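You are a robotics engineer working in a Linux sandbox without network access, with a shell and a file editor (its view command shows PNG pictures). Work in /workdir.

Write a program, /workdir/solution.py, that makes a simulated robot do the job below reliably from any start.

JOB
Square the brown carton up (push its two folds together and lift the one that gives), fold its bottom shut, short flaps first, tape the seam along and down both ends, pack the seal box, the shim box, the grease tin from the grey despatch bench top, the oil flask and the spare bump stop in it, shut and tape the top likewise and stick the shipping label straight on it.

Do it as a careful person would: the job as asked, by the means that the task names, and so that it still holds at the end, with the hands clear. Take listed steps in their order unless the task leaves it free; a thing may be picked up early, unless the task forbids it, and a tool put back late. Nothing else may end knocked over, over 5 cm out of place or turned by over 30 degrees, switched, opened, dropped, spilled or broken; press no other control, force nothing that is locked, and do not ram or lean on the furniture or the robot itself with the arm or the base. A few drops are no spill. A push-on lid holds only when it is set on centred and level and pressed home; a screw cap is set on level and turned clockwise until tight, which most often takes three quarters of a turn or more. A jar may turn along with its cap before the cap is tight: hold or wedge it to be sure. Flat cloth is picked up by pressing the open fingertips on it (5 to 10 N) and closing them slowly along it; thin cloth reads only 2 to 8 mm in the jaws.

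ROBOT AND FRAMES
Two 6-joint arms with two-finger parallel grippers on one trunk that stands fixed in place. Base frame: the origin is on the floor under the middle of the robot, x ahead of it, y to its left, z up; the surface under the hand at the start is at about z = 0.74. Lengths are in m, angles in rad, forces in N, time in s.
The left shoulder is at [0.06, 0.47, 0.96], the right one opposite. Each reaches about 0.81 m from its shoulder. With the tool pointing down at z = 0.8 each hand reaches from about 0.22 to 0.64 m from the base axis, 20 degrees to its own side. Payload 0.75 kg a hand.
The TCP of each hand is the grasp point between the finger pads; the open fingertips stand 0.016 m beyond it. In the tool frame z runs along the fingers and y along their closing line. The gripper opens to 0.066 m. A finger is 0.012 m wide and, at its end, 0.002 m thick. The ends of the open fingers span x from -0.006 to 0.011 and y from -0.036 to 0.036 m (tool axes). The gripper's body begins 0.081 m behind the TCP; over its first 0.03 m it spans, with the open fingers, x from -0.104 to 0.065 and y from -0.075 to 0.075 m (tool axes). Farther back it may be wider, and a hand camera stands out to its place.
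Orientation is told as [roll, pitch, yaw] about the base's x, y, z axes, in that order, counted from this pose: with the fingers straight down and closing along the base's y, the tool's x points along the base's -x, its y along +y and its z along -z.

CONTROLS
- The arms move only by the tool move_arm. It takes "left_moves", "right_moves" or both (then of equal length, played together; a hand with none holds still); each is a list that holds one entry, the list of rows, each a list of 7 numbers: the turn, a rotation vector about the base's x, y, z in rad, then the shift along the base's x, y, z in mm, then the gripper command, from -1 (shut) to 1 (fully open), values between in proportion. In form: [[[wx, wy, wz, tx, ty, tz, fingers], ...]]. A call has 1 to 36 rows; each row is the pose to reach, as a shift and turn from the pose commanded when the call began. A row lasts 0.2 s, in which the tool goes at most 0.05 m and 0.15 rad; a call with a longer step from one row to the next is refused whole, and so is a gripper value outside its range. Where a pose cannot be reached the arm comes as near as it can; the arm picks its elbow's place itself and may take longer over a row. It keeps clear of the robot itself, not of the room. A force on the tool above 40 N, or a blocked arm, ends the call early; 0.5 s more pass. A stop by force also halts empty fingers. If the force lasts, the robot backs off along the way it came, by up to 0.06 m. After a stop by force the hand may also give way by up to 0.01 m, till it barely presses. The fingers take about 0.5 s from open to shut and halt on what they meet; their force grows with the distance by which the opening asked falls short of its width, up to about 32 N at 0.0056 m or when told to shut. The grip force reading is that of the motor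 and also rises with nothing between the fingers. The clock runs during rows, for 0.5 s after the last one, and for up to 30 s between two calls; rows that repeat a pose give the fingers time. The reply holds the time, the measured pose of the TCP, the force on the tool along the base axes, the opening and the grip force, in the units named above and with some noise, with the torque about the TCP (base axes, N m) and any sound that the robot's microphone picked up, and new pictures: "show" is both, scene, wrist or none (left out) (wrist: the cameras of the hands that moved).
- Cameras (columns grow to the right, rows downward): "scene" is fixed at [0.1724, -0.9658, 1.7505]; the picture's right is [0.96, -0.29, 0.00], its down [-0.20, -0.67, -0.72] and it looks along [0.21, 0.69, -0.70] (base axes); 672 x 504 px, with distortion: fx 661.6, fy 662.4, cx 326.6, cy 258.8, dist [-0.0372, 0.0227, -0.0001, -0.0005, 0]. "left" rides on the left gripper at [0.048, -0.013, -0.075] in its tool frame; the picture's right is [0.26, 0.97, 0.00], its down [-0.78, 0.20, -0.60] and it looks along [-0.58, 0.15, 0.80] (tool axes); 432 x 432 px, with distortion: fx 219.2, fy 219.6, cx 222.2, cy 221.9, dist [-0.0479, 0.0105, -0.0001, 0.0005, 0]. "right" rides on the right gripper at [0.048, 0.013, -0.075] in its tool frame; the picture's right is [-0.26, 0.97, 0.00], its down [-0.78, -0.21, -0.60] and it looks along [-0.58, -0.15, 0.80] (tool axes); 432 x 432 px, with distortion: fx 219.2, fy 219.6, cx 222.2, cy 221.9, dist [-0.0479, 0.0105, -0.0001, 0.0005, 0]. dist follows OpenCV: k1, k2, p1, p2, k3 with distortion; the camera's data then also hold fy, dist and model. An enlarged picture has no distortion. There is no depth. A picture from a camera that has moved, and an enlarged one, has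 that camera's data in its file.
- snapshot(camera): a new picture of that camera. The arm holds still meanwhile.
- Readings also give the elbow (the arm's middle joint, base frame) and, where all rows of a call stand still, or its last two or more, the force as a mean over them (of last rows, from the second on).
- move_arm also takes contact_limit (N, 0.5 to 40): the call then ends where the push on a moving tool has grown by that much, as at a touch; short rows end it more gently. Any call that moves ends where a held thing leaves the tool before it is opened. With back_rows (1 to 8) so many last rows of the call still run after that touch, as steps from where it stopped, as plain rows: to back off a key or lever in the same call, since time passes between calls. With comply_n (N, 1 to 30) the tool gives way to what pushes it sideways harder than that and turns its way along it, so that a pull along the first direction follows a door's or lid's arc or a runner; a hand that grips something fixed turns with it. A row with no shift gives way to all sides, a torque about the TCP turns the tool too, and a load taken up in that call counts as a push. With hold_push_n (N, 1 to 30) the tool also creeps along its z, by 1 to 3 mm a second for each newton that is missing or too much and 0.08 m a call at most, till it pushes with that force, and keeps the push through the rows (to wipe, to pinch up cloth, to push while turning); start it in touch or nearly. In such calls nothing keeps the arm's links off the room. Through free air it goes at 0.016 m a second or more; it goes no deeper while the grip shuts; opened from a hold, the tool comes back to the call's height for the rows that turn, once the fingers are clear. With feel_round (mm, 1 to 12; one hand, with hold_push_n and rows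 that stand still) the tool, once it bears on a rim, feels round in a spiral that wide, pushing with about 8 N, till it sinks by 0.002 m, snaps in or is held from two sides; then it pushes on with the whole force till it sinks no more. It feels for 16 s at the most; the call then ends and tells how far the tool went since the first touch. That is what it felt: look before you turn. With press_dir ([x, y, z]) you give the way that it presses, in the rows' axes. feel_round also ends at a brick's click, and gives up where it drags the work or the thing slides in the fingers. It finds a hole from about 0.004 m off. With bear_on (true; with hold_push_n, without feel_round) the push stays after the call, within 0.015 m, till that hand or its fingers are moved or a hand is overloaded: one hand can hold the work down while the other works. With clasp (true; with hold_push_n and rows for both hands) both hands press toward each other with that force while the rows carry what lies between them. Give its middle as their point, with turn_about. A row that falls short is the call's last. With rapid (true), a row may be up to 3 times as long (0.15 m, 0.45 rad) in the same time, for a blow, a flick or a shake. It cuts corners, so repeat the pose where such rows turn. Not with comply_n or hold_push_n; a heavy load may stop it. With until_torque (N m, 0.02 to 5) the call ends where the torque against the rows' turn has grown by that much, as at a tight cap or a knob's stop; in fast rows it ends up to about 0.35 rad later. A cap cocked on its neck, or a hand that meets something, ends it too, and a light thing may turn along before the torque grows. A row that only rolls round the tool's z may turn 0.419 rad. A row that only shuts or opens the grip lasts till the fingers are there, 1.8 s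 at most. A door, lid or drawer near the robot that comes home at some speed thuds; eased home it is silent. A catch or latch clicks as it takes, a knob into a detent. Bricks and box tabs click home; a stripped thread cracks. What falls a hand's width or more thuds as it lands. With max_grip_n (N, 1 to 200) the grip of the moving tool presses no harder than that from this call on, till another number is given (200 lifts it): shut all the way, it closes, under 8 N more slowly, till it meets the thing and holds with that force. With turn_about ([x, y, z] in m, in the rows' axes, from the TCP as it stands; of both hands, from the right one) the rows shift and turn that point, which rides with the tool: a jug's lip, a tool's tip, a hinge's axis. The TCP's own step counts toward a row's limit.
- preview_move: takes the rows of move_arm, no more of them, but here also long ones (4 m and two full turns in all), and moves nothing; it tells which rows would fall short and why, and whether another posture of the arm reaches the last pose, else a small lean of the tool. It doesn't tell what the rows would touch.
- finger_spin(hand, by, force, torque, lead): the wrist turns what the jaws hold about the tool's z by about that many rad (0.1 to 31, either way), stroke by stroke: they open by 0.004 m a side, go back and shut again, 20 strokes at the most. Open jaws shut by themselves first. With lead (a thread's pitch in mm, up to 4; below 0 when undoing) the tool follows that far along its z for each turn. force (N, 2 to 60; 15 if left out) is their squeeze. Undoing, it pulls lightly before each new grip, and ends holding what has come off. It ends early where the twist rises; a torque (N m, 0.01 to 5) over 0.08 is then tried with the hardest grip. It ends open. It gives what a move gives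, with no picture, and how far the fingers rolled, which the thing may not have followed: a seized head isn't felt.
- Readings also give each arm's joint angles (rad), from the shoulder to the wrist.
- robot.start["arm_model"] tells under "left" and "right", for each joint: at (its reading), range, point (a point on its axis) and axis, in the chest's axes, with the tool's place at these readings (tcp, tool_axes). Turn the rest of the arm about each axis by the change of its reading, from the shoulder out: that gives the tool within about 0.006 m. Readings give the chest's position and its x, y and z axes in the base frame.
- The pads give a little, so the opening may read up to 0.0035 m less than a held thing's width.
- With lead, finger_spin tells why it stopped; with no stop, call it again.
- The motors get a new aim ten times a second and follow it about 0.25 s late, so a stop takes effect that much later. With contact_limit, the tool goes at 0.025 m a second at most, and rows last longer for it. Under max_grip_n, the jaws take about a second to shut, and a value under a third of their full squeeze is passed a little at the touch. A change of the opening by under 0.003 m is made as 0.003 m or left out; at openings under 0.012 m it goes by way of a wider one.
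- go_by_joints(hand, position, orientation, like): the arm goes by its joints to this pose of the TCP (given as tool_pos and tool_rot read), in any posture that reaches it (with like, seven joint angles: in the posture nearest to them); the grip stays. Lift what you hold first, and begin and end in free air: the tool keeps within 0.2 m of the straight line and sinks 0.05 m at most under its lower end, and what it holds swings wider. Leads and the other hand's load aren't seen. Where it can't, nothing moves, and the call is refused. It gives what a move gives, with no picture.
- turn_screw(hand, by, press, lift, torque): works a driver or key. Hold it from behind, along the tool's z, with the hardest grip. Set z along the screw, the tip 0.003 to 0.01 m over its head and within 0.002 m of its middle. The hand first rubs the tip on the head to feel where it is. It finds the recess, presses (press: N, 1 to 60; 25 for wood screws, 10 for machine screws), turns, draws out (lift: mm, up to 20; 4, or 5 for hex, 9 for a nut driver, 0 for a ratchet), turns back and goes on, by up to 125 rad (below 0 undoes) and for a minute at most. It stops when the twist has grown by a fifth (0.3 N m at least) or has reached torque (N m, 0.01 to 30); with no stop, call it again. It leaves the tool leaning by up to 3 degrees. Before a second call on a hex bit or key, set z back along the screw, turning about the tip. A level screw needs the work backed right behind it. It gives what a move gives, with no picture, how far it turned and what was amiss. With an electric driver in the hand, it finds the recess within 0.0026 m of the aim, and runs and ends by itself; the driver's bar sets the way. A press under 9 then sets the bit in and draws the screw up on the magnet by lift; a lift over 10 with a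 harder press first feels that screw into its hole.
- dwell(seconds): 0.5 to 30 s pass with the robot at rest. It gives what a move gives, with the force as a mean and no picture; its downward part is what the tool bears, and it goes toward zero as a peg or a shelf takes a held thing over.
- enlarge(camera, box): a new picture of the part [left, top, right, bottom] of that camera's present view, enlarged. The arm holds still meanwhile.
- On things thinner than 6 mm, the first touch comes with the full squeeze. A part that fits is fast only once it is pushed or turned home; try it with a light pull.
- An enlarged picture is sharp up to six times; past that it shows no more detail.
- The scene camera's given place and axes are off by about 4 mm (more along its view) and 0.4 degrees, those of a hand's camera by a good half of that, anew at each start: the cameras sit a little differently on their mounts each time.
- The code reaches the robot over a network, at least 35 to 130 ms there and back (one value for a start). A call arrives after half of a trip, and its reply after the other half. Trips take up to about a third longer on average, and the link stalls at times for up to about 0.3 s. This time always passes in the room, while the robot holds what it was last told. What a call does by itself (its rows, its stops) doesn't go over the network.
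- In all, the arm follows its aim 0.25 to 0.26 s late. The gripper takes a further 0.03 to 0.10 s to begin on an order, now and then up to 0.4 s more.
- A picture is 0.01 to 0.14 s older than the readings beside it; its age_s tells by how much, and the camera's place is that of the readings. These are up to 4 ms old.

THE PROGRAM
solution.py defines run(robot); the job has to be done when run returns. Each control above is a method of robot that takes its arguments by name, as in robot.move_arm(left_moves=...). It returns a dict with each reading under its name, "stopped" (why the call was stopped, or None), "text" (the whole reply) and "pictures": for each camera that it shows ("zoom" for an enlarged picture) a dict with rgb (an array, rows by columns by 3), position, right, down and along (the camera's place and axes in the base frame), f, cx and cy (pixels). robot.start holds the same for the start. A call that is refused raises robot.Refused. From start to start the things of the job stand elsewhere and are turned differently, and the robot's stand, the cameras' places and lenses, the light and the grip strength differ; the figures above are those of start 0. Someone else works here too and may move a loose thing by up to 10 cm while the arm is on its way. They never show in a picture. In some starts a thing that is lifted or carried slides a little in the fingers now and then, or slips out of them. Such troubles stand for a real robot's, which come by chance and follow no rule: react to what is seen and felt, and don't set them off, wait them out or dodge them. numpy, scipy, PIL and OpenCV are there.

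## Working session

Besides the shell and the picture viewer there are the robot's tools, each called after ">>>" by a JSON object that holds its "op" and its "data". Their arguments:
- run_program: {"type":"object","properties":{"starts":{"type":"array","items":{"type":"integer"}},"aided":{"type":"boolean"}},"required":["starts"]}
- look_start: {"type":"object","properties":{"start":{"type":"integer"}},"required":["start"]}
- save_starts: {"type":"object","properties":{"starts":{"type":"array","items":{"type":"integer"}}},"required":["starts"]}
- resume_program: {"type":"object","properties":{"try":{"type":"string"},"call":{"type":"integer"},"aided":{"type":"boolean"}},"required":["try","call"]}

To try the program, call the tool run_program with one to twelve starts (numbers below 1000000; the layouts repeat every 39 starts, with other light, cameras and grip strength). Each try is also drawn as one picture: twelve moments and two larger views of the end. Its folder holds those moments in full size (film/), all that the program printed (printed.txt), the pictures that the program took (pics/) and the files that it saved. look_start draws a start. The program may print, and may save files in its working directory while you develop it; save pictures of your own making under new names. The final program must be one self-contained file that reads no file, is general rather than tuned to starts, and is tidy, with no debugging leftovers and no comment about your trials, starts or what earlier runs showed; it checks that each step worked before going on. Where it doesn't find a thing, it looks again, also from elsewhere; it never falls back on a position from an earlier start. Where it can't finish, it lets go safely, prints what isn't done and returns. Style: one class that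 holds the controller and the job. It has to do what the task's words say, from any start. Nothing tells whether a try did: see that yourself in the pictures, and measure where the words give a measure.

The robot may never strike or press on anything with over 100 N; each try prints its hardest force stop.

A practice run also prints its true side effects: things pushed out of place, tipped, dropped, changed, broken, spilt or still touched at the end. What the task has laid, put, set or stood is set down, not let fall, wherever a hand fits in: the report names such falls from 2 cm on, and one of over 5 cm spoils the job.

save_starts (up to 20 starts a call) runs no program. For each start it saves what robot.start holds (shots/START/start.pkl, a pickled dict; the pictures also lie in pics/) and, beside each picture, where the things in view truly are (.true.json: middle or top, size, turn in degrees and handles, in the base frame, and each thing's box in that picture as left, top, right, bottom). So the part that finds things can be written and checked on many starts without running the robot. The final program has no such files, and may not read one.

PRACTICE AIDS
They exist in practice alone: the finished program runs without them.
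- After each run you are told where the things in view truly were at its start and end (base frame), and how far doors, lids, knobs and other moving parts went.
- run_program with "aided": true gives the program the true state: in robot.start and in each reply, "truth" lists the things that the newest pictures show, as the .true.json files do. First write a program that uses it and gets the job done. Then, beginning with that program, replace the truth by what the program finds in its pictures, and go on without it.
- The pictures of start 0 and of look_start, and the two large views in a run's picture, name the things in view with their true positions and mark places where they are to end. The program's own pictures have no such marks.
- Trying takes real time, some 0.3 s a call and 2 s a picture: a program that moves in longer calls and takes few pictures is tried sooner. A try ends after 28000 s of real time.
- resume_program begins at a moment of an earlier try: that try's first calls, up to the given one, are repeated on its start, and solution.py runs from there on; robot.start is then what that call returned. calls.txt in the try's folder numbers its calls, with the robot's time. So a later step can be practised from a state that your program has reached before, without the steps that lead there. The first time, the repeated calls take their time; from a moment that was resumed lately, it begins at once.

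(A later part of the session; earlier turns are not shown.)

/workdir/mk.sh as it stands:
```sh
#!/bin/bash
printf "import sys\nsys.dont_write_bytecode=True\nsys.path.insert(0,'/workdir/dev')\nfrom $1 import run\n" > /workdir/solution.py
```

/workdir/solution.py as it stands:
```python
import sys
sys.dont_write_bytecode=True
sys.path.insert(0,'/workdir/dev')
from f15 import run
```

```bash
cd /workdir; ./mk.sh h1
```

```text
(no output)
```

>>> {"op": "run_program", "data": {"starts": [21,4,25], "aided": true}}

```text
start 21: the program ran to its end; ended at 87 s after 45 calls; force stops 0; side effects: none; picture: runs/048_start21/film.png
truly, at the start (base frame, m): brown carton middle [0.37, -0.065, 0.742], turned -90.0 degrees; seal box middle [0.255, 0.235, 0.756], turned -87.0 degrees; brown carton inside top [0.325, -0.065, 0.828], turned -90.0 degrees; shim box middle [0.565, 0.08, 0.751], turned 93.0 degrees; grease tin middle [0.33, 0.135, 0.753], turned -80.0 degrees; oil flask middle [0.34, 0.243, 0.755], turned -93.0 degrees; spare bump stop middle [0.433, 0.264, 0.76], turned -16.0 degrees; shipping label middle [0.525, 0.195, 0.815], turned -90.0 degrees; brown carton left wall middle [0.37, -0.03, 0.749], turned to 2.0 degrees (shut 90.0, open 0.0); brown carton left bottom flap middle [0.28, -0.03, 0.749], turned to 0.0 degrees (shut 90.0, open 0.0); brown carton front bottom flap middle [0.276, -0.065, 0.742], turned to 0.0 degrees (shut 90.0, open 0.0); brown carton left top flap middle [0.46, -0.03, 0.749], turned to 0.0 degrees (shut 90.0, open 0.0); brown carton front top flap middle [0.464, -0.065, 0.742], turned to 0.0 degrees (shut 90.0, open 0.0); brown carton back wall middle [0.37, -0.235, 0.752], turned to 178.0 degrees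 (shut 90.0, open 0.0); brown carton back bottom flap middle [0.276, -0.235, 0.752], turned to 0.0 degrees (shut 90.0, open 0.0); brown carton back top flap middle [0.464, -0.235, 0.752], turned to 0.0 degrees (shut 90.0, open 0.0)
truly, at the end (base frame, m): seal box middle [0.255, 0.235, 0.756], turned -87.0 degrees; brown carton inside top [0.325, -0.065, 0.828], turned -90.0 degrees; shim box middle [0.565, 0.08, 0.751], turned 93.0 degrees; grease tin middle [0.33, 0.135, 0.753], turned -80.0 degrees; oil flask middle [0.34, 0.243, 0.755], turned -93.0 degrees; spare bump stop middle [0.433, 0.264, 0.76], turned -16.0 degrees; shipping label middle [0.525, 0.195, 0.815], turned -90.0 degrees; red tape gun middle [0.399, -0.498, 0.769], turned 5.0 degrees; brown carton left wall middle [0.37, -0.03, 0.749], turned to 2.0 degrees (shut 90.0, open 0.0); brown carton left bottom flap middle [0.28, -0.03, 0.749], turned to 0.0 degrees (shut 90.0, open 0.0); brown carton front bottom flap middle [0.276, -0.065, 0.742], turned to 0.0 degrees (shut 90.0, open 0.0); brown carton left top flap middle [0.46, -0.03, 0.749], turned to 0.0 degrees (shut 90.0, open 0.0); brown carton front top flap middle [0.464, -0.065, 0.742], turned to 0.0 degrees (shut 90.0, open 0.0); label feeder middle [0.551, 0.195, 0.777], turned -90.0 degrees; brown carton back wall middle [0.37, -0.235, 0.752], turned to 178.0 degrees (shut 90.0, open 0.0); brown carton back bottom flap middle [0.276, -0.235, 0.752], turned to 0.0 degrees (shut 90.0, open 0.0)
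truly, parts that move: brown carton left wall turns from 90 (shut) to 0 (open) degrees: 2 at the start, 2 to 2 on the way, 2 at the end; brown carton left bottom flap turns from 90 (shut) to 0 (open) degrees: 0 at the start, 0 to 0 on the way, 0 at the end; brown carton front bottom flap turns from 90 (shut) to 0 (open) degrees: 0 at the start, 0 to 0 on the way, 0 at the end; brown carton left top flap turns from 90 (shut) to 0 (open) degrees: 0 at the start, 0 to 0 on the way, 0 at the end; brown carton front top flap turns from 90 (shut) to 0 (open) degrees: 0 at the start, 0 to 0 on the way, 0 at the end; brown carton back wall turns from 90 (shut) to 0 (open) degrees: 178 at the start, 178 to 178 on the way, 178 at the end; brown carton back bottom flap turns from 90 (shut) to 0 (open) degrees: 0 at the start, 0 to 0 on the way, 0 at the end; brown carton back top flap turns from 90 (shut) to 0 (open) degrees: 0 at the start, 0 to 0 on the way, 0 at the end

start 4: the program ran to its end; ended at 70 s after 45 calls; force stops 0; side effects: none; picture: runs/048_start4/film.png
truly, at the start (base frame, m): brown carton middle [0.411, -0.306, 0.742], turned -100.0 degrees; seal box middle [0.334, 0.146, 0.756], turned 15.0 degrees; brown carton inside top [0.367, -0.298, 0.828], turned -100.0 degrees; shim box middle [0.26, -0.079, 0.751], turned 85.0 degrees; grease tin middle [0.344, -0.108, 0.753], turned -83.0 degrees; oil flask middle [0.389, -0.007, 0.755], turned 24.0 degrees; spare bump stop middle [0.441, 0.099, 0.76], turned 37.0 degrees; shipping label middle [0.525, -0.005, 0.815], turned -90.0 degrees; label feeder middle [0.551, -0.005, 0.777], turned -90.0 degrees; brown carton back wall middle [0.38, -0.473, 0.752], turned to 178.0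 degrees (shut 90.0, open 0.0); brown carton back bottom flap middle [0.288, -0.457, 0.752], turned to 0.0 degrees (shut 90.0, open 0.0); brown carton back top flap middle [0.473, -0.49, 0.752], turned to 0.0 degrees (shut 90.0, open 0.0); brown carton right wall middle [0.374, -0.508, 0.745], turned to 2.0 degrees (shut 90.0, open 0.0); brown carton left bottom flap middle [0.329, -0.256, 0.749], turned to 0.0 degrees (shut 90.0, open 0.0); brown carton right bottom flap middle [0.286, -0.492, 0.745], turned to -0.0 degrees (shut 90.0, open 0.0); brown carton right top flap middle [0.463, -0.524, 0.745], turned to -0.0 degrees (shut 90.0, open 0.0)
truly, at the end (base frame, m): brown carton middle [0.411, -0.306, 0.742], turned -100.0 degrees; seal box middle [0.334, 0.146, 0.756], turned 15.0 degrees; brown carton inside top [0.367, -0.298, 0.828], turned -100.0 degrees; shim box middle [0.26, -0.079, 0.751], turned 85.0 degrees; grease tin middle [0.344, -0.108, 0.753], turned -83.0 degrees; oil flask middle [0.389, -0.007, 0.755], turned 24.0 degrees; spare bump stop middle [0.441, 0.099, 0.76], turned 37.0 degrees; shipping label middle [0.525, -0.005, 0.815], turned -90.0 degrees; red tape gun middle [0.398, -0.698, 0.769], turned 5.0 degrees; brown carton right wall middle [0.374, -0.508, 0.745], turned to 2.0 degrees (shut 90.0, open 0.0); brown carton right top flap middle [0.463, -0.524, 0.745], turned to -0.0 degrees (shut 90.0, open 0.0); brown carton back wall middle [0.38, -0.473, 0.752], turned to 178.0 degrees (shut 90.0, open 0.0); brown carton back top flap middle [0.473, -0.49, 0.752], turned to 0.0 degrees (shut 90.0, open 0.0); brown carton right bottom flap middle [0.286, -0.492, 0.745], turned to -0.0 degrees (shut 90.0, open 0.0); brown carton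 back bottom flap middle [0.288, -0.457, 0.752], turned to 0.0 degrees (shut 90.0, open 0.0); label feeder middle [0.551, -0.005, 0.777], turned -90.0 degrees
truly, parts that move: brown carton back wall turns from 90 (shut) to 0 (open) degrees: 178 at the start, 178 to 178 on the way, 178 at the end; brown carton back bottom flap turns from 90 (shut) to 0 (open) degrees: 0 at the start, 0 to 0 on the way, 0 at the end; brown carton back top flap turns from 90 (shut) to 0 (open) degrees: 0 at the start, 0 to 0 on the way, 0 at the end; brown carton right wall turns from 90 (shut) to 0 (open) degrees: 2 at the start, 2 to 2 on the way, 2 at the end; brown carton left bottom flap turns from 90 (shut) to 0 (open) degrees: 0 at the start, 0 to 0 on the way, 0 at the end; brown carton right bottom flap turns from 90 (shut) to 0 (open) degrees: -0 at the start, -0 to -0 on the way, -0 at the end; brown carton right top flap turns from 90 (shut) to 0 (open) degrees: -0 at the start, -0 to -0 on the way, -0 at the end; brown carton left wall turns from 90 (shut) to 0 (open) degrees: 2 at the start, 2 to 2 on the way, 2 at the end

start 25: the program ran to its end; ended at 84 s after 45 calls; force stops 0; side effects: none; picture: runs/048_start25/film.png
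truly, at the start (base frame, m): seal box middle [0.442, 0.228, 0.756], turned -107.0 degrees; brown carton inside top [0.479, -0.172, 0.828], turned -84.0 degrees; shim box middle [0.398, 0.067, 0.751], turned -97.0 degrees; grease tin middle [0.484, 0.124, 0.753], turned -28.0 degrees; oil flask middle [0.558, 0.219, 0.755], turned 172.0 degrees; spare bump stop middle [0.541, 0.007, 0.76], turned 117.0 degrees; shipping label middle [0.674, 0.161, 0.815], turned -79.0 degrees; brown carton front bottom flap middle [0.43, -0.177, 0.742], turned to 0.0 degrees (shut 90.0, open 0.0); brown carton left bottom flap middle [0.431, -0.142, 0.749], turned to 0.0 degrees (shut 90.0, open 0.0); brown carton back bottom flap middle [0.447, -0.346, 0.752], turned to 0.0 degrees (shut 90.0, open 0.0); brown carton left wall middle [0.52, -0.133, 0.749], turned to 2.0 degrees (shut 90.0, open 0.0); brown carton right bottom flap middle [0.455, -0.381, 0.745], turned to -0.0 degrees (shut 90.0, open 0.0); brown carton back wall middle [0.541, -0.337, 0.752], turned to 178.0 degrees (shut 90.0, open 0.0); brown carton right wall middle [0.544, -0.372, 0.745], turned to 2.0 degrees (shut 90.0, open 0.0); brown carton left top flap middle [0.61, -0.124, 0.749], turned to 0.0 degrees (shut 90.0, open 0.0); brown carton front top flap middle [0.617, -0.158, 0.742], turned to 0.0 degrees (shut 90.0, open 0.0)
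truly, at the end (base frame, m): brown carton middle [0.524, -0.168, 0.742], turned -84.0 degrees; seal box middle [0.442, 0.228, 0.756], turned -107.0 degrees; brown carton inside top [0.479, -0.172, 0.828], turned -84.0 degrees; shim box middle [0.398, 0.067, 0.751], turned -97.0 degrees; grease tin middle [0.484, 0.124, 0.753], turned -28.0 degrees; oil flask middle [0.558, 0.219, 0.755], turned 172.0 degrees; spare bump stop middle [0.541, 0.007, 0.76], turned 117.0 degrees; shipping label middle [0.674, 0.161, 0.815], turned -79.0 degrees; red tape gun middle [0.561, -0.622, 0.769], turned 29.0 degrees; brown carton left bottom flap middle [0.431, -0.142, 0.749], turned to 0.0 degrees (shut 90.0, open 0.0); brown carton right bottom flap middle [0.455, -0.381, 0.745], turned to -0.0 degrees (shut 90.0, open 0.0); brown carton front bottom flap middle [0.43, -0.177, 0.742], turned to 0.0 degrees (shut 90.0, open 0.0); brown carton back bottom flap middle [0.447, -0.346, 0.752], turned to 0.0 degrees (shut 90.0, open 0.0); brown carton left wall middle [0.52, -0.133, 0.749], turned to 2.0 degrees (shut 90.0, open 0.0); brown carton right wall middle [0.544, -0.372, 0.745], turned to 2.0 degrees (shut 90.0, open 0.0); brown carton back wall middle [0.541, -0.337, 0.752], turned to 178.0 degrees (shut 90.0, open 0.0)
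truly, parts that move: brown carton front bottom flap turns from 90 (shut) to 0 (open) degrees: 0 at the start, 0 to 0 on the way, 0 at the end; brown carton left bottom flap turns from 90 (shut) to 0 (open) degrees: 0 at the start, 0 to 0 on the way, 0 at the end; brown carton back bottom flap turns from 90 (shut) to 0 (open) degrees: 0 at the start, 0 to 0 on the way, 0 at the end; brown carton left wall turns from 90 (shut) to 0 (open) degrees: 2 at the start, 2 to 2 on the way, 2 at the end; brown carton right bottom flap turns from 90 (shut) to 0 (open) degrees: -0 at the start, -0 to -0 on the way, -0 at the end; brown carton back wall turns from 90 (shut) to 0 (open) degrees: 178 at the start, 178 to 178 on the way, 178 at the end; brown carton right wall turns from 90 (shut) to 0 (open) degrees: 2 at the start, 2 to 2 on the way, 2 at the end; brown carton left top flap turns from 90 (shut) to 0 (open) degrees: 0 at the start, 0 to 0 on the way, 0 at the end
```

```bash
cd /workdir; tail -n 20 runs/048*/log.txt | cut -c1-220
```

```text
==> runs/048_start21/log.txt <==
[12 24] text ["right hand out of reach, approached as far as the arm can: row 12 (row 12: the arm would meet the robot's body; short by 0.007 m and 0.105 rad)"]
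[37 75] share 0.8476443768996961 fold [0.369 0.055 0.74 ] -89.82317609469754 63.19570732116699
[37 75]  TRUE [ 0.37  -0.15   0.747] -90.0 z [-1.  0.  0.] th2 b[0 -0 0 0] t[0 -0 0 0]
[37 75] (array([-0.001, -0.   , -0.002]), -90.0)
[37 75] left [  7.2   3.6   1.4 -42.1  37.5   0.6   3.9  -1.   -2.5   8.   -6.6  -0.6   0.5   2.1   0.8   2.1  -0.1  -0.2]
[37 75] right [  9.2  -4.9   2.9 -18.4 -18.1   1.2  -4.4  -3.3   3.1  -2.3  -1.4  -2.2   0.8  -2.7   4.4  -4.5  -7.6   0.3]
[37 75] scene [ 0.   0.   0.   0.   0.   0.   0.   0.   0.   0.   0.   0.  -1.5  2.  -3.3 -4.2  1.8  3. ]

==> runs/048_start25/log.txt <==
[37 72] share 0.8640641338445452 fold [ 0.508 -0.048  0.74 ] -84.10023770773498 60.69606971740723
[37 72]  TRUE [ 0.532 -0.252  0.747] -84.3 z [-0.99 -0.1   0.  ] th2 b[0 -0 0 0] t[0 -0 0 0]
[37 72] (array([-0.003,  0.001, -0.002]), -84.0)
[37 72] left [  8.   -3.6   7.5 -49.7 -34.1  29.5   1.7   3.5  -2.7  -9.6  -6.8  -0.7   0.1   1.    1.8  -1.   -3.7  -0.5]
[37 72] right [ -3.7  -0.9   0.4  23.3 -20.8  39.1   1.5  -1.2  -1.3  -7.9  -2.4  -2.4   1.6  -1.3  -3.1  -2.4  -4.7   0.6]
[37 72] scene [ 0.   0.   0.   0.   0.   0.   0.   0.   0.   0.   0.   0.   4.2  2.3 -7.2  2.2 -2.7 -4.6]

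==> runs/048_start4/log.txt <==
[12 25] text ["right hand out of reach, approached as far as the arm can: row 28 (row 28: the arm would meet the robot's body; short by 0.009 m and 0.175 rad)"]
[14 26] text ["right hand out of reach, approached as far as the arm can: row 1 (row 1: the arm would meet the robot's body; short by 0.008 m and 0.07 rad)"]
[16 26] text ["right hand out of reach, approached as far as the arm can: row 1 (row 1: the arm would meet the robot's body; short by 0.015 m and 0.122 rad)"]
[37 58] share 0.8386611508085746 fold [ 0.429 -0.189  0.74 ] -100.45186804193325 53.6420578956604
[37 58]  TRUE [ 0.396 -0.39   0.747] -100.3 z [-0.98  0.18  0.  ] th2 b[0 -0 0 0] t[0 -0 0 0]
[37 58] (array([-0.004, -0.001, -0.002]), -100.0)
[37 58] left [ 13.   -1.1  -4.7 -58.8 -19.1 -19.6   6.5  -2.6  -4.4  -7.   -5.8  -3.1   2.5   0.   -1.   -3.2   0.6   0.1]
[37 58] right [ 11.6  -1.6  -3.1 -62.3  25.1 -33.3  -3.4  -2.7   3.9  -1.1   3.3  -4.1   1.3   0.9   0.5  -2.7  -1.5  -0.4]
[37 58] scene [ 0.   0.   0.   0.   0.   0.   0.   0.   0.   0.   0.   0.   1.9  0.6 -3.1 11.9 -2.3 -4.1]
```

```bash
cd /workdir; ls; wc -l src/*.py dev/*.py
```

```text
dev
mk.sh
pics
res.sh
runs
shots
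solution.py
src
start0
tmp
tools_montage.py
   244 src/a_geom.py
   182 src/b_vision.py
   161 src/c_motion.py
   104 src/d_look.py
   103 dev/base.py
    16 dev/body.py
    60 dev/cart.py
    35 dev/dry.py
     9 dev/dryq.py
    32 dev/e1.py
    14 dev/e10.py
    24 dev/e11.py
    23 dev/e12.py
     8 dev/e2.py
    24 dev/e3.py
    12 dev/e4.py
    11 dev/e5.py
    20 dev/e6.py
    25 dev/e7.py
    25 dev/e8.py
    32 dev/e9.py
    46 dev/f1.py
     8 dev/f10.py
     5 dev/f11.py
     7 dev/f12.py
    10 dev/f13.py
    12 dev/f14.py
    14 dev/f15.py
    23 dev/f2.py
    50 dev/f3.py
    16 dev/f4.py
    10 dev/f5.py
     5 dev/f6.py
    12 dev/f7.py
     7 dev/f8.py
     4 dev/f9.py
   138 dev/g.py
    11 dev/h1.py
    71 dev/lab.py
     7 dev/m.py
    92 dev/mot.py
    13 dev/off.py
    14 dev/plot.py
  1739 total
```

```bash
cd /workdir; cat src/a_geom.py src/b_vision.py
```

```text
import cv2
import numpy as np
from scipy.ndimage import map_coordinates
from scipy.spatial.transform import Rotation

X, Y, Z = np.eye(3)
DEG = np.pi / 180
CUBE = np.array(list(np.ndindex(2, 2, 2))) * 2.0 - 1
TABLE = 0.74
SIDE = {"left": 1, "right": -1}
CAMERAS = ("left", "right", "scene")
OTHER = {"left": "right", "right": "left"}
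RAMP = 0.006 * np.arange(15)
JOINT_LOW = np.array([-3.05, -1.815, 0.035, -3.05, 0.2, -3.05])
JOINT_HIGH = np.array([3.05, 1.22, 3.106, 3.05, 2.199, 3.05])
STIFFNESS = np.array([50, 250, 260, 75, 250, 8.6])
TOOL_DOWN = np.diag([-1.0, 1.0, -1.0])
FINGERTIP = np.array([0.0025, 0.0, 0.016])
FINGER_BALLS = [(0.001, 0.011, 0.005), (0.004, -0.004, 0.01), (0.007, -0.024, 0.016), (0.011, -0.048, 0.022)]

# Carton: inner length and width, card thickness, and for the long and the short sides the
# crease's distance from the walls' middle and the flap's length.
LENGTH, WIDTH, CARD = 0.24, 0.17, 0.0035
CREASE, FLAP, SLOT = (0.051, 0.047), (0.085, 0.086), 0.004

# Ranges of hue and saturation, and the least brightness against the bench.
COLOURS = {"card": ((24, 42), (0.2, 0.52), 0.15), "tape": ((20, 35.5), (0.53, 0.84), 0.3),
           "orange": ((13, 28), (0.5, 2), 0.3), "red": ((-14, 11), (0.22, 2), 0.4), "green": ((120, 165), (0.17, 2), 0.25),
           "blue": ((208, 236), (0.2, 2), 0.6), "grey": ((-99, 399), (-1, 0.14), 0.66)}

BLANK = [("card", 1, (0, 0, 0.205, 0.136)), ("card", -0.7, (0, 0, 0.245, 0.176), (0, 0, 0.205, 0.136))]


class Trouble(Exception):
    """A step of the job cannot be finished."""


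# ---------------------------------------------------------------- geometry


def rot(vector):
    return cv2.Rodrigues(np.asarray(vector, float))[0]


def rotvec(matrix):
    return Rotation.from_matrix(matrix[:3, :3]).as_rotvec()


def unit(vector):
    return np.asarray(vector, float) / np.linalg.norm(vector)


def wrap(angle, period=2 * np.pi):
    return (angle + period / 2) % period - period / 2


def heading(angle):
    return np.array([np.cos(angle), np.sin(angle), 0.0])


def bearing(vector):
    return np.arctan2(vector[1], vector[0])


def pose(position=(0, 0, 0), axes=np.eye(3)):
    result = np.eye(4)
    result[:3, :3], result[:3, 3] = axes, position
    return result


def inverse(frame):
    return pose(-frame[:3, :3].T @ frame[:3, 3], frame[:3, :3].T)


def apply(frame, points):
    return np.asarray(points, float) @ frame[:3, :3].T + frame[:3, 3]


def shifted(frame, step):
    return pose(step) @ frame


def turned(frame, vector, about):
    return pose(about - rot(vector) @ about, rot(vector)) @ frame


def nudged(frame, change):
    """The frame shifted by change[:3] and turned in its place by change[3:]."""
    return pose(frame[:3, 3] + change[:3], rot(change[3:]) @ frame[:3, :3])


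def difference(start, end):
    return np.r_[end[:3, 3] - start[:3, 3], rotvec(end[:3, :3] @ start[:3, :3].T)]


def blend(start, end, share):
    return nudged(start, difference(start, end) * share)


def axes(z, x):
    """Axes with z as given and x as near as can be to the given one."""
    z = unit(z)
    x = unit(x - z * np.dot(x, z))
    return np.c_[x, np.cross(z, x), z]


def tip_pose(point, z, x):
    """Tool pose with the middle between the fingertips at point."""
    return pose(point, axes(z, x)) @ pose(-FINGERTIP)


def slope(towards, angle):
    """Direction that runs along towards and dips by angle."""
    return np.cos(angle) * unit(towards) - np.sin(angle) * Z


# ---------------------------------------------------------------- arms


def shoulder(hand):
    return np.array([0.06, 0.47 * SIDE[hand], 0.96])


def chain(hand, joints):
    """Tool pose, elbow and wrist for the six joint angles."""
    turn = -SIDE[hand] * Z
    upper = rot(turn * joints[0]) @ rot(Y * joints[1])
    fore = upper @ rot(Y * joints[2])
    tool = fore @ rot(turn * joints[3]) @ rot(Y * joints[4]) @ rot(turn * joints[5])
    elbow = shoulder(hand) + upper @ [0.06, 0, 0.3]
    wrist = elbow + 0.3 * fore[:, 2]
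    return pose(wrist + 0.2 * tool[:, 2], tool), elbow, wrist


def forward(hand, joints):
    return chain(hand, joints)[0]


def lag(hand, joints, way):
    """How far the soft joints trail their command, by weight and by friction, when turning that way."""

    def height(angles):
        tool, elbow, wrist = chain(hand, angles)
        return 0.3 * elbow[2] + 0.3 * wrist[2] + 0.4 * tool[2, 3]

    weight = np.array([height(joints + step) - height(joints) for step in 1e-4 * np.eye(6)]) / 1e-4
    friction = np.abs(weight) * [0, 0.029, 0.022, 0.02, 0, 0] + [0.0022, 0.0028, 0.003, 0.002, 0.004, 0.002]
    return weight * [0, 0.052, 0.037, 0.1, 0.04, 0] + way * friction


def joints_for(hand, frame, near=np.zeros(6)):
    """Joint angles for a tool pose that follow on from near, and their margin (below 0: out of reach).

    The wrist is always bent the same way, so that it never has to pass through straight.
    """
    sign = -SIDE[hand]
    wrist = frame[:3, 3] - 0.2 * frame[:3, 2] - shoulder(hand)
    upper, crook, reach = np.hypot(0.06, 0.3), np.arctan2(0.06, 0.3), np.linalg.norm(wrist)
    bend = np.arccos(np.clip((reach**2 - upper**2 - 0.09) / (0.6 * upper), -1, 1))
    lean = np.arctan2(np.hypot(*wrist[:2]), wrist[2]) - np.arctan2(0.3 * np.sin(bend), upper + 0.3 * np.cos(bend))
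    rest = (rot(Z * bearing(wrist)) @ rot(Y * (lean + bend))).T @ frame[:3, :3]
    joints = np.array([sign * bearing(wrist), lean - crook, bend + crook, sign * bearing(rest[:, 2]),
                       np.arccos(np.clip(rest[2, 2], -1, 1)), sign * bearing(rest[2] * [-1, 1, 0])])
    joints[[3, 5]] = near[[3, 5]] + wrap(joints[[3, 5]] - near[[3, 5]])
    return joints, min((joints - JOINT_LOW).min(), (JOINT_HIGH - joints).min(), 10 * (0.603 - reach))


def pressed(hand, frame, force, point=FINGERTIP):
    """The pose to aim at so that the soft arm, held up at frame, pushes with this force at a point of the tool."""
    joints = joints_for(hand, frame)[0]
    levers = [apply(forward(hand, joints + step), point) - apply(frame, point) for step in 1e-4 * np.eye(6)]
    return forward(hand, joints + np.array(levers) @ force / 1e-4 / STIFFNESS)


def leaned(hand, frame, reach=0.59):
    """The pose, leaned about its TCP towards the shoulder as far as the arm's length asks."""
    for _ in range(45):
        if np.linalg.norm(apply(frame, -0.2 * Z) - shoulder(hand)) <= reach:
            break
        frame = nudged(frame, np.r_[0, 0, 0, 2 * DEG * unit(np.cross(shoulder(hand) - frame[:3, 3], frame[:3, 2]))])
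    return frame


def room(hand, frames):
    """The arm's least margin on a way through these poses."""
    joints, least = joints_for(hand, frames[0])
    for start, end in zip(frames, frames[1:]):
        for share in (0.25, 0.5, 0.75, 1):
            joints, margin = joints_for(hand, blend(start, end, share), joints)
            least = min(least, margin)
    return least


def arm_balls(hand, joints, opening=0.066):
    """Middles and radii of balls that cover the fingers, the hand and the forearm."""
    tool, elbow, wrist = chain(hand, joints)
    balls = [[0.052, 0, -0.08, 0.022], [-0.095, 0, -0.113, 0.028], [-0.055, 0, -0.113, 0.028],
             [-0.012, 0, -0.115, 0.034], [0, 0, -0.17, 0.034], [0, 0, -0.21, 0.042]]
    for y in (-1, 1):
        balls += [[0.0025, y * (opening / 2 + out), z, radius] for out, z, radius in FINGER_BALLS]
        balls += [[0, y * 0.062, -0.082, 0.02], [0, y * 0.025, -0.082, 0.02]]
    balls = np.array(balls)
    return np.r_[apply(tool, balls[:, :3]), np.linspace(wrist, elbow, 7)[1:]], np.r_[balls[:, 3], [0.045] * 6]


def block_gap(block, points):
    """Distances of points from a block (its frame and half sizes), below 0 inside it."""
    beyond = np.abs(apply(inverse(block[0]), points)) - block[1]
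    return np.linalg.norm(np.maximum(beyond, 0), axis=-1) + np.minimum(beyond.max(axis=-1), 0)


# ---------------------------------------------------------------- carton


def carton_panels(frame, corner=np.pi / 2, flaps=np.zeros(8)):
    """Middles, axes and half sizes of the four walls, the four upper and the four lower flaps.

    The frame lies in the middle of the walls, x along the long ones and z along the creases between
    them. Each group runs -y, +x, +y, -x. Corner is the angle between the walls, 0 when flat.
    """
    across = np.array([np.cos(corner), np.sin(corner), 0.0])
    middles, turns, halves = np.zeros((12, 3)), np.zeros((12, 3, 3)), np.zeros((12, 3))
    for i in range(4):
        sign, short = (1 if i < 2 else -1), i % 2
        along, size = (sign * across, WIDTH) if short else (sign * X, LENGTH)
        foot = sign * X * LENGTH / 2 if short else -sign * across * WIDTH / 2
        out = np.array([along[1], -along[0], 0.0])
        middles[i], turns[i], halves[i] = foot + out * CARD / 2, [along, Z, out], [size / 2, CREASE[short], CARD / 2]
        for k, up in ((4 + i, Z), (8 + i, -Z)):
            cos, sin = np.cos(flaps[k - 4]), np.sin(flaps[k - 4])
            run, face = cos * up - sin * out, cos * out + sin * up
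            middles[k] = foot + up * CREASE[short] + run * FLAP[short] / 2 + face * CARD / 2
            turns[k], halves[k] = [along, run, face], [size / 2 - SLOT, FLAP[short] / 2, CARD / 2]
    return apply(frame, middles), turns @ frame[:3, :3].T, halves


def lying(fold, corner):
    """The carton's frame when it lies on a long wall whose left fold is at this frame on the bench."""
    return fold @ pose([(LENGTH + WIDTH * np.cos(corner)) / 2, 0, CARD + WIDTH / 2 * np.sin(corner)], np.c_[X, Z, -Y])


def slid(frame, change):
    """The frame shifted over the bench by change[:2] and turned about the upright by change[2]."""
    return nudged(frame, np.r_[change[:2], 0, 0, 0, change[2]])


# ---------------------------------------------------------------- pictures


def arm_foot(hand, errors):
    return shifted(turned(np.eye(4), errors[6:9], shoulder(hand)), errors[9:12])


def true_pose(hand, errors, joints):
    """True tool pose for joint readings. Errors: six joint offsets, the arm's turn and shift, its camera's."""
    return arm_foot(hand, errors) @ forward(hand, joints + errors[:6])


def camera_pose(picture):
    left, _, right = np.linalg.svd(np.array([picture["right"], picture["down"], picture["along"]], float).T)
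    return pose(picture["position"], left @ right)


def grey_level(picture):
    """The colour that the grey bench has in this camera."""
    rgb = picture["rgb"].astype(np.float32)
    value = rgb.max(axis=2)
    return np.median(rgb[(rgb.min(axis=2) > 0.75 * value) & (value >= np.percentile(value, 45)) & (value < 245)], axis=0)


def band(value, low, high, soft):
    return np.clip(np.minimum(value - low, high - value) / soft + 0.5, 0, 1)


def make_view(picture, grey):
    """The picture's lens data and, free of distortion, a map of each colour that matters."""
    lens = np.array([[picture["f"], 0, picture["cx"]], [0, picture["f"], picture["cy"]], [0, 0, 1]])
    rgb = picture["rgb"]
    if "dist" in picture:
        real = lens + np.diag([0, picture["fy"] - picture["f"], 0])
        rgb = cv2.undistort(rgb, real, np.array(picture["dist"], float), None, lens)
    rgb = cv2.GaussianBlur(rgb.astype(np.float32) / grey, (0, 0), 0.7)
    hue, saturation, value = np.moveaxis(cv2.cvtColor(rgb, cv2.COLOR_RGB2HSV), 2, 0)
    hue = (hue + 60) % 360 - 60
    view = {name: band(hue, *hues, 5) * band(saturation, *saturations, 0.1) * band(value, dark, 9, 0.15)
            for name, (hues, saturations, dark) in COLOURS.items()}
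    view.update(lens=lens, value=value, warmth=rgb[..., 0] - rgb[..., 2], dark=band(value, -1, 0.6, 0.3),
                light=np.log(cv2.morphologyEx(rgb.min(axis=2), cv2.MORPH_CLOSE, np.ones((5, 5))) + 0.05))
    return view


def project(view, eye, points):
    local = (np.asarray(points, float) - eye[:3, 3]) @ eye[:3, :3]
    return local[..., :2] / np.maximum(local[..., 2:], 1e-3) * view["lens"][0, 0] + view["lens"][:2, 2]


def sample(image, pixels):
    return map_coordinates(image, [pixels[..., 1], pixels[..., 0]], order=1)


def corners(boxes):
    middles, turns, halves = boxes
    return middles[:, None] + (CUBE * halves[:, None]) @ turns


def silhouette(view, eye, boxes):
    mask = np.zeros(view["value"].shape, np.uint8)
    for pixels in project(view, eye, corners(boxes)):
        hull = cv2.convexHull(np.round(np.clip(pixels, -9000, 9000) * 16).astype(np.int32))
        cv2.fillConvexPoly(mask, hull, 1, shift=4)
    return mask


def box_points(boxes, which, spots):
    middles, turns, halves = boxes
    return middles[which] + np.einsum("ni,nij->nj", spots * halves[which], turns[which])


def outline(view, eye, boxes):
    """Points on the boxes' edges that lie on their common outline: boxes, spots, pixels and normals."""
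    which, spots, runs = [], [], []
    for k, half in enumerate(boxes[2]):
        for axis in np.nonzero(half > 0.004)[0]:
            steps = (np.arange(int(half[axis] / 0.005) + 1) + 0.5) / (int(half[axis] / 0.005) + 1) * 2 - 1
            for corner in CUBE[CUBE[:, axis] > 0]:
                spots.append(np.where(np.arange(3) == axis, steps[:, None], corner))
                which += [k] * len(steps)
                runs += [boxes[1][k, axis]] * len(steps)
    which, spots, runs = np.array(which), np.concatenate(spots), np.array(runs)
    points = box_points(boxes, which, spots)
    pixels = project(view, eye, points)
    normals = (project(view, eye, points + 1e-3 * runs) - pixels)[:, ::-1] * [1, -1]
    normals /= np.linalg.norm(normals, axis=1)[:, None] + 1e-9
    beyond = np.einsum("nci,ni->nc", project(view, eye, corners(boxes))[which] - pixels[:, None], normals)
    normals *= -np.sign(beyond.mean(axis=1))[:, None]
    keep = (np.minimum(beyond.max(axis=1), -beyond.min(axis=1)) < 0.01) & ((points - eye[:3, 3]) @ eye[:3, 2] > 0.03)
    mask = silhouette(view, eye, boxes).astype(np.float32)
    for off in (2, 4):
        keep &= sample(mask, pixels + off * normals) < 0.3
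    keep &= sample(view["known"], pixels) > 0.99
    return which[keep], spots[keep], pixels[keep], normals[keep]


def warm_edges(view, pixels, normals, reach):
    """How far along each normal, within reach, a warm colour ends; NaN where it does not."""
    steps = np.arange(-reach - 3, reach + 3.1, 0.5)
    line = pixels[:, None] + normals[:, None] * steps[:, None]
    warmth, known = sample(view["warmth"], line), sample(view["known"], line) > 0.99
    fall = warmth[:, 4:-8] - warmth[:, 8:-4]
    fall *= known[:, :-12] & known[:, 12:] & (warmth[:, :-12] > 0.1) & (warmth[:, 12:] < 0.5 * warmth[:, :-12])
    weighted = fall / np.maximum(warmth[:, :-12], 0.2) / (1 + 0.7 * (steps[6:-6] / reach) ** 2)
    best = np.clip(weighted.argmax(axis=1), 1, fall.shape[1] - 2)
    before, peak, after = (fall[np.arange(len(best)), best + k] for k in (-1, 0, 1))
    offset = steps[6:-6][best] + np.clip(0.25 * (before - after) / np.minimum(before - 2 * peak + after, -1e-6), -1, 1)
    return np.where((peak > 0.04) & (before > 0) & (after > 0), offset, np.nan)


def fit_outline(views, scene, spread, reaches, start=None):
    """Fits a warm coloured thing's outline to views. scene(x) gives its boxes and the cameras' poses.

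    Returns x, whose parts lie about 0 by spread, and the share of the visible outline that fits.
    """
    x, spread = np.zeros(len(spread)) if start is None else np.array(start, float), np.array(spread, float)
    for reach in reaches:
        (boxes, eyes), edges, count = scene(x), [], 0
        for view, eye in zip(views, eyes):
            which, spots, pixels, normals = outline(view, eye, boxes)
            scale = view["lens"][0, 0] / np.linalg.norm(boxes[0].mean(axis=0) - eye[:3, 3])
            offsets = warm_edges(view, pixels, normals, max(2.0, round(reach * scale)))
            found = np.isfinite(offsets)
            edges.append((which[found], spots[found], (pixels + normals * offsets[:, None])[found], normals[found], scale))
            count += len(found)

        def misfit(guess):
            boxes, eyes = scene(guess)
            return np.concatenate([((project(view, eye, box_points(boxes, which, spots)) - pixels) * normals).sum(axis=1) / scale
                                   for view, eye, (which, spots, pixels, normals, scale) in zip(views, eyes, edges)])

        for _ in range(3):
            gaps = misfit(x)
            slopes = np.array([misfit(x + step) - gaps for step in np.diag(1e-3 * spread)]).T / 1e-3
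            weights = 1 / (1 + (4 * gaps / reach) ** 2) / (0.6 * reach) ** 2
            normal = slopes.T @ (weights[:, None] * slopes) + np.eye(len(x))
            x -= spread * np.linalg.solve(normal, slopes.T @ (weights * gaps) + x / spread)
    return x, np.sum(np.abs(misfit(x)) < 0.002) / max(count, 20)


def from_above(views, eyes, names, height, low, high, step):
    """The views' mean of each named map on a level plane; rows run along x and columns along y."""
    grid = np.stack(np.meshgrid(*[np.arange(a, b, step) for a, b in zip(low, high)], [height], indexing="ij"), -1)[:, :, 0]
    sums, total = np.zeros((len(names), *grid.shape[:2]), np.float32), np.zeros(grid.shape[:2], np.float32)
    for view, eye in zip(views, eyes):
        pixels = project(view, eye, grid).astype(np.float32)
        distance = np.linalg.norm(grid - eye[:3, 3], axis=2)
        weight = cv2.remap(view["known"], pixels, None, cv2.INTER_LINEAR) * ((eye[2, 3] - height) / distance) ** 4
        weight *= np.minimum(view["lens"][0, 0] / distance / 1000, 1.5) ** 2
        sums += [weight * cv2.remap(view[name], pixels, None, cv2.INTER_LINEAR) for name in names]
        total += weight
    return dict(zip(names, sums / (total + 1e-4))), grid, total


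def patch(shape, points):
    """Which points lie in a disc (x, y, radius) or a rectangle (x, y, half length, half width)."""
    local = points - shape[:2]
    return np.linalg.norm(local, axis=-1) < shape[2] if len(shape) == 3 else (np.abs(local) < shape[2:]).all(axis=-1)


def match(maps, grid, pattern, angles):
    """The best place for a pattern in maps from above: its score and its frame.

    A pattern's parts each name a map, a weight, a shape and perhaps a hole in that shape.
    """
    step = grid[1, 0, 0] - grid[0, 0, 0]
    size = max(np.linalg.norm(shape[:2]) + np.linalg.norm(shape[2:]) for _, _, shape, *_ in pattern)
    line = step * np.arange(-int(size / step), int(size / step) + 1)
    best = -np.inf, None
    for angle in angles:
        points = np.stack(np.meshgrid(line, line, indexing="ij"), -1) @ rot(Z * angle)[:2, :2]
        kernels = {}
        for name, weight, shape, *holes in pattern:
            part = patch(np.array(shape), points) & ~np.any([patch(np.array(hole), points) for hole in holes], axis=0)
            kernels[name] = kernels.get(name, 0) + weight * part / part.sum()
        score = sum(cv2.filter2D(maps[name], -1, kernel, borderType=cv2.BORDER_REPLICATE) for name, kernel in kernels.items())
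        if score.max() > best[0]:
            best = score.max(), pose(grid[np.unravel_index(score.argmax(), score.shape)], rot(Z * angle))
    return best
```

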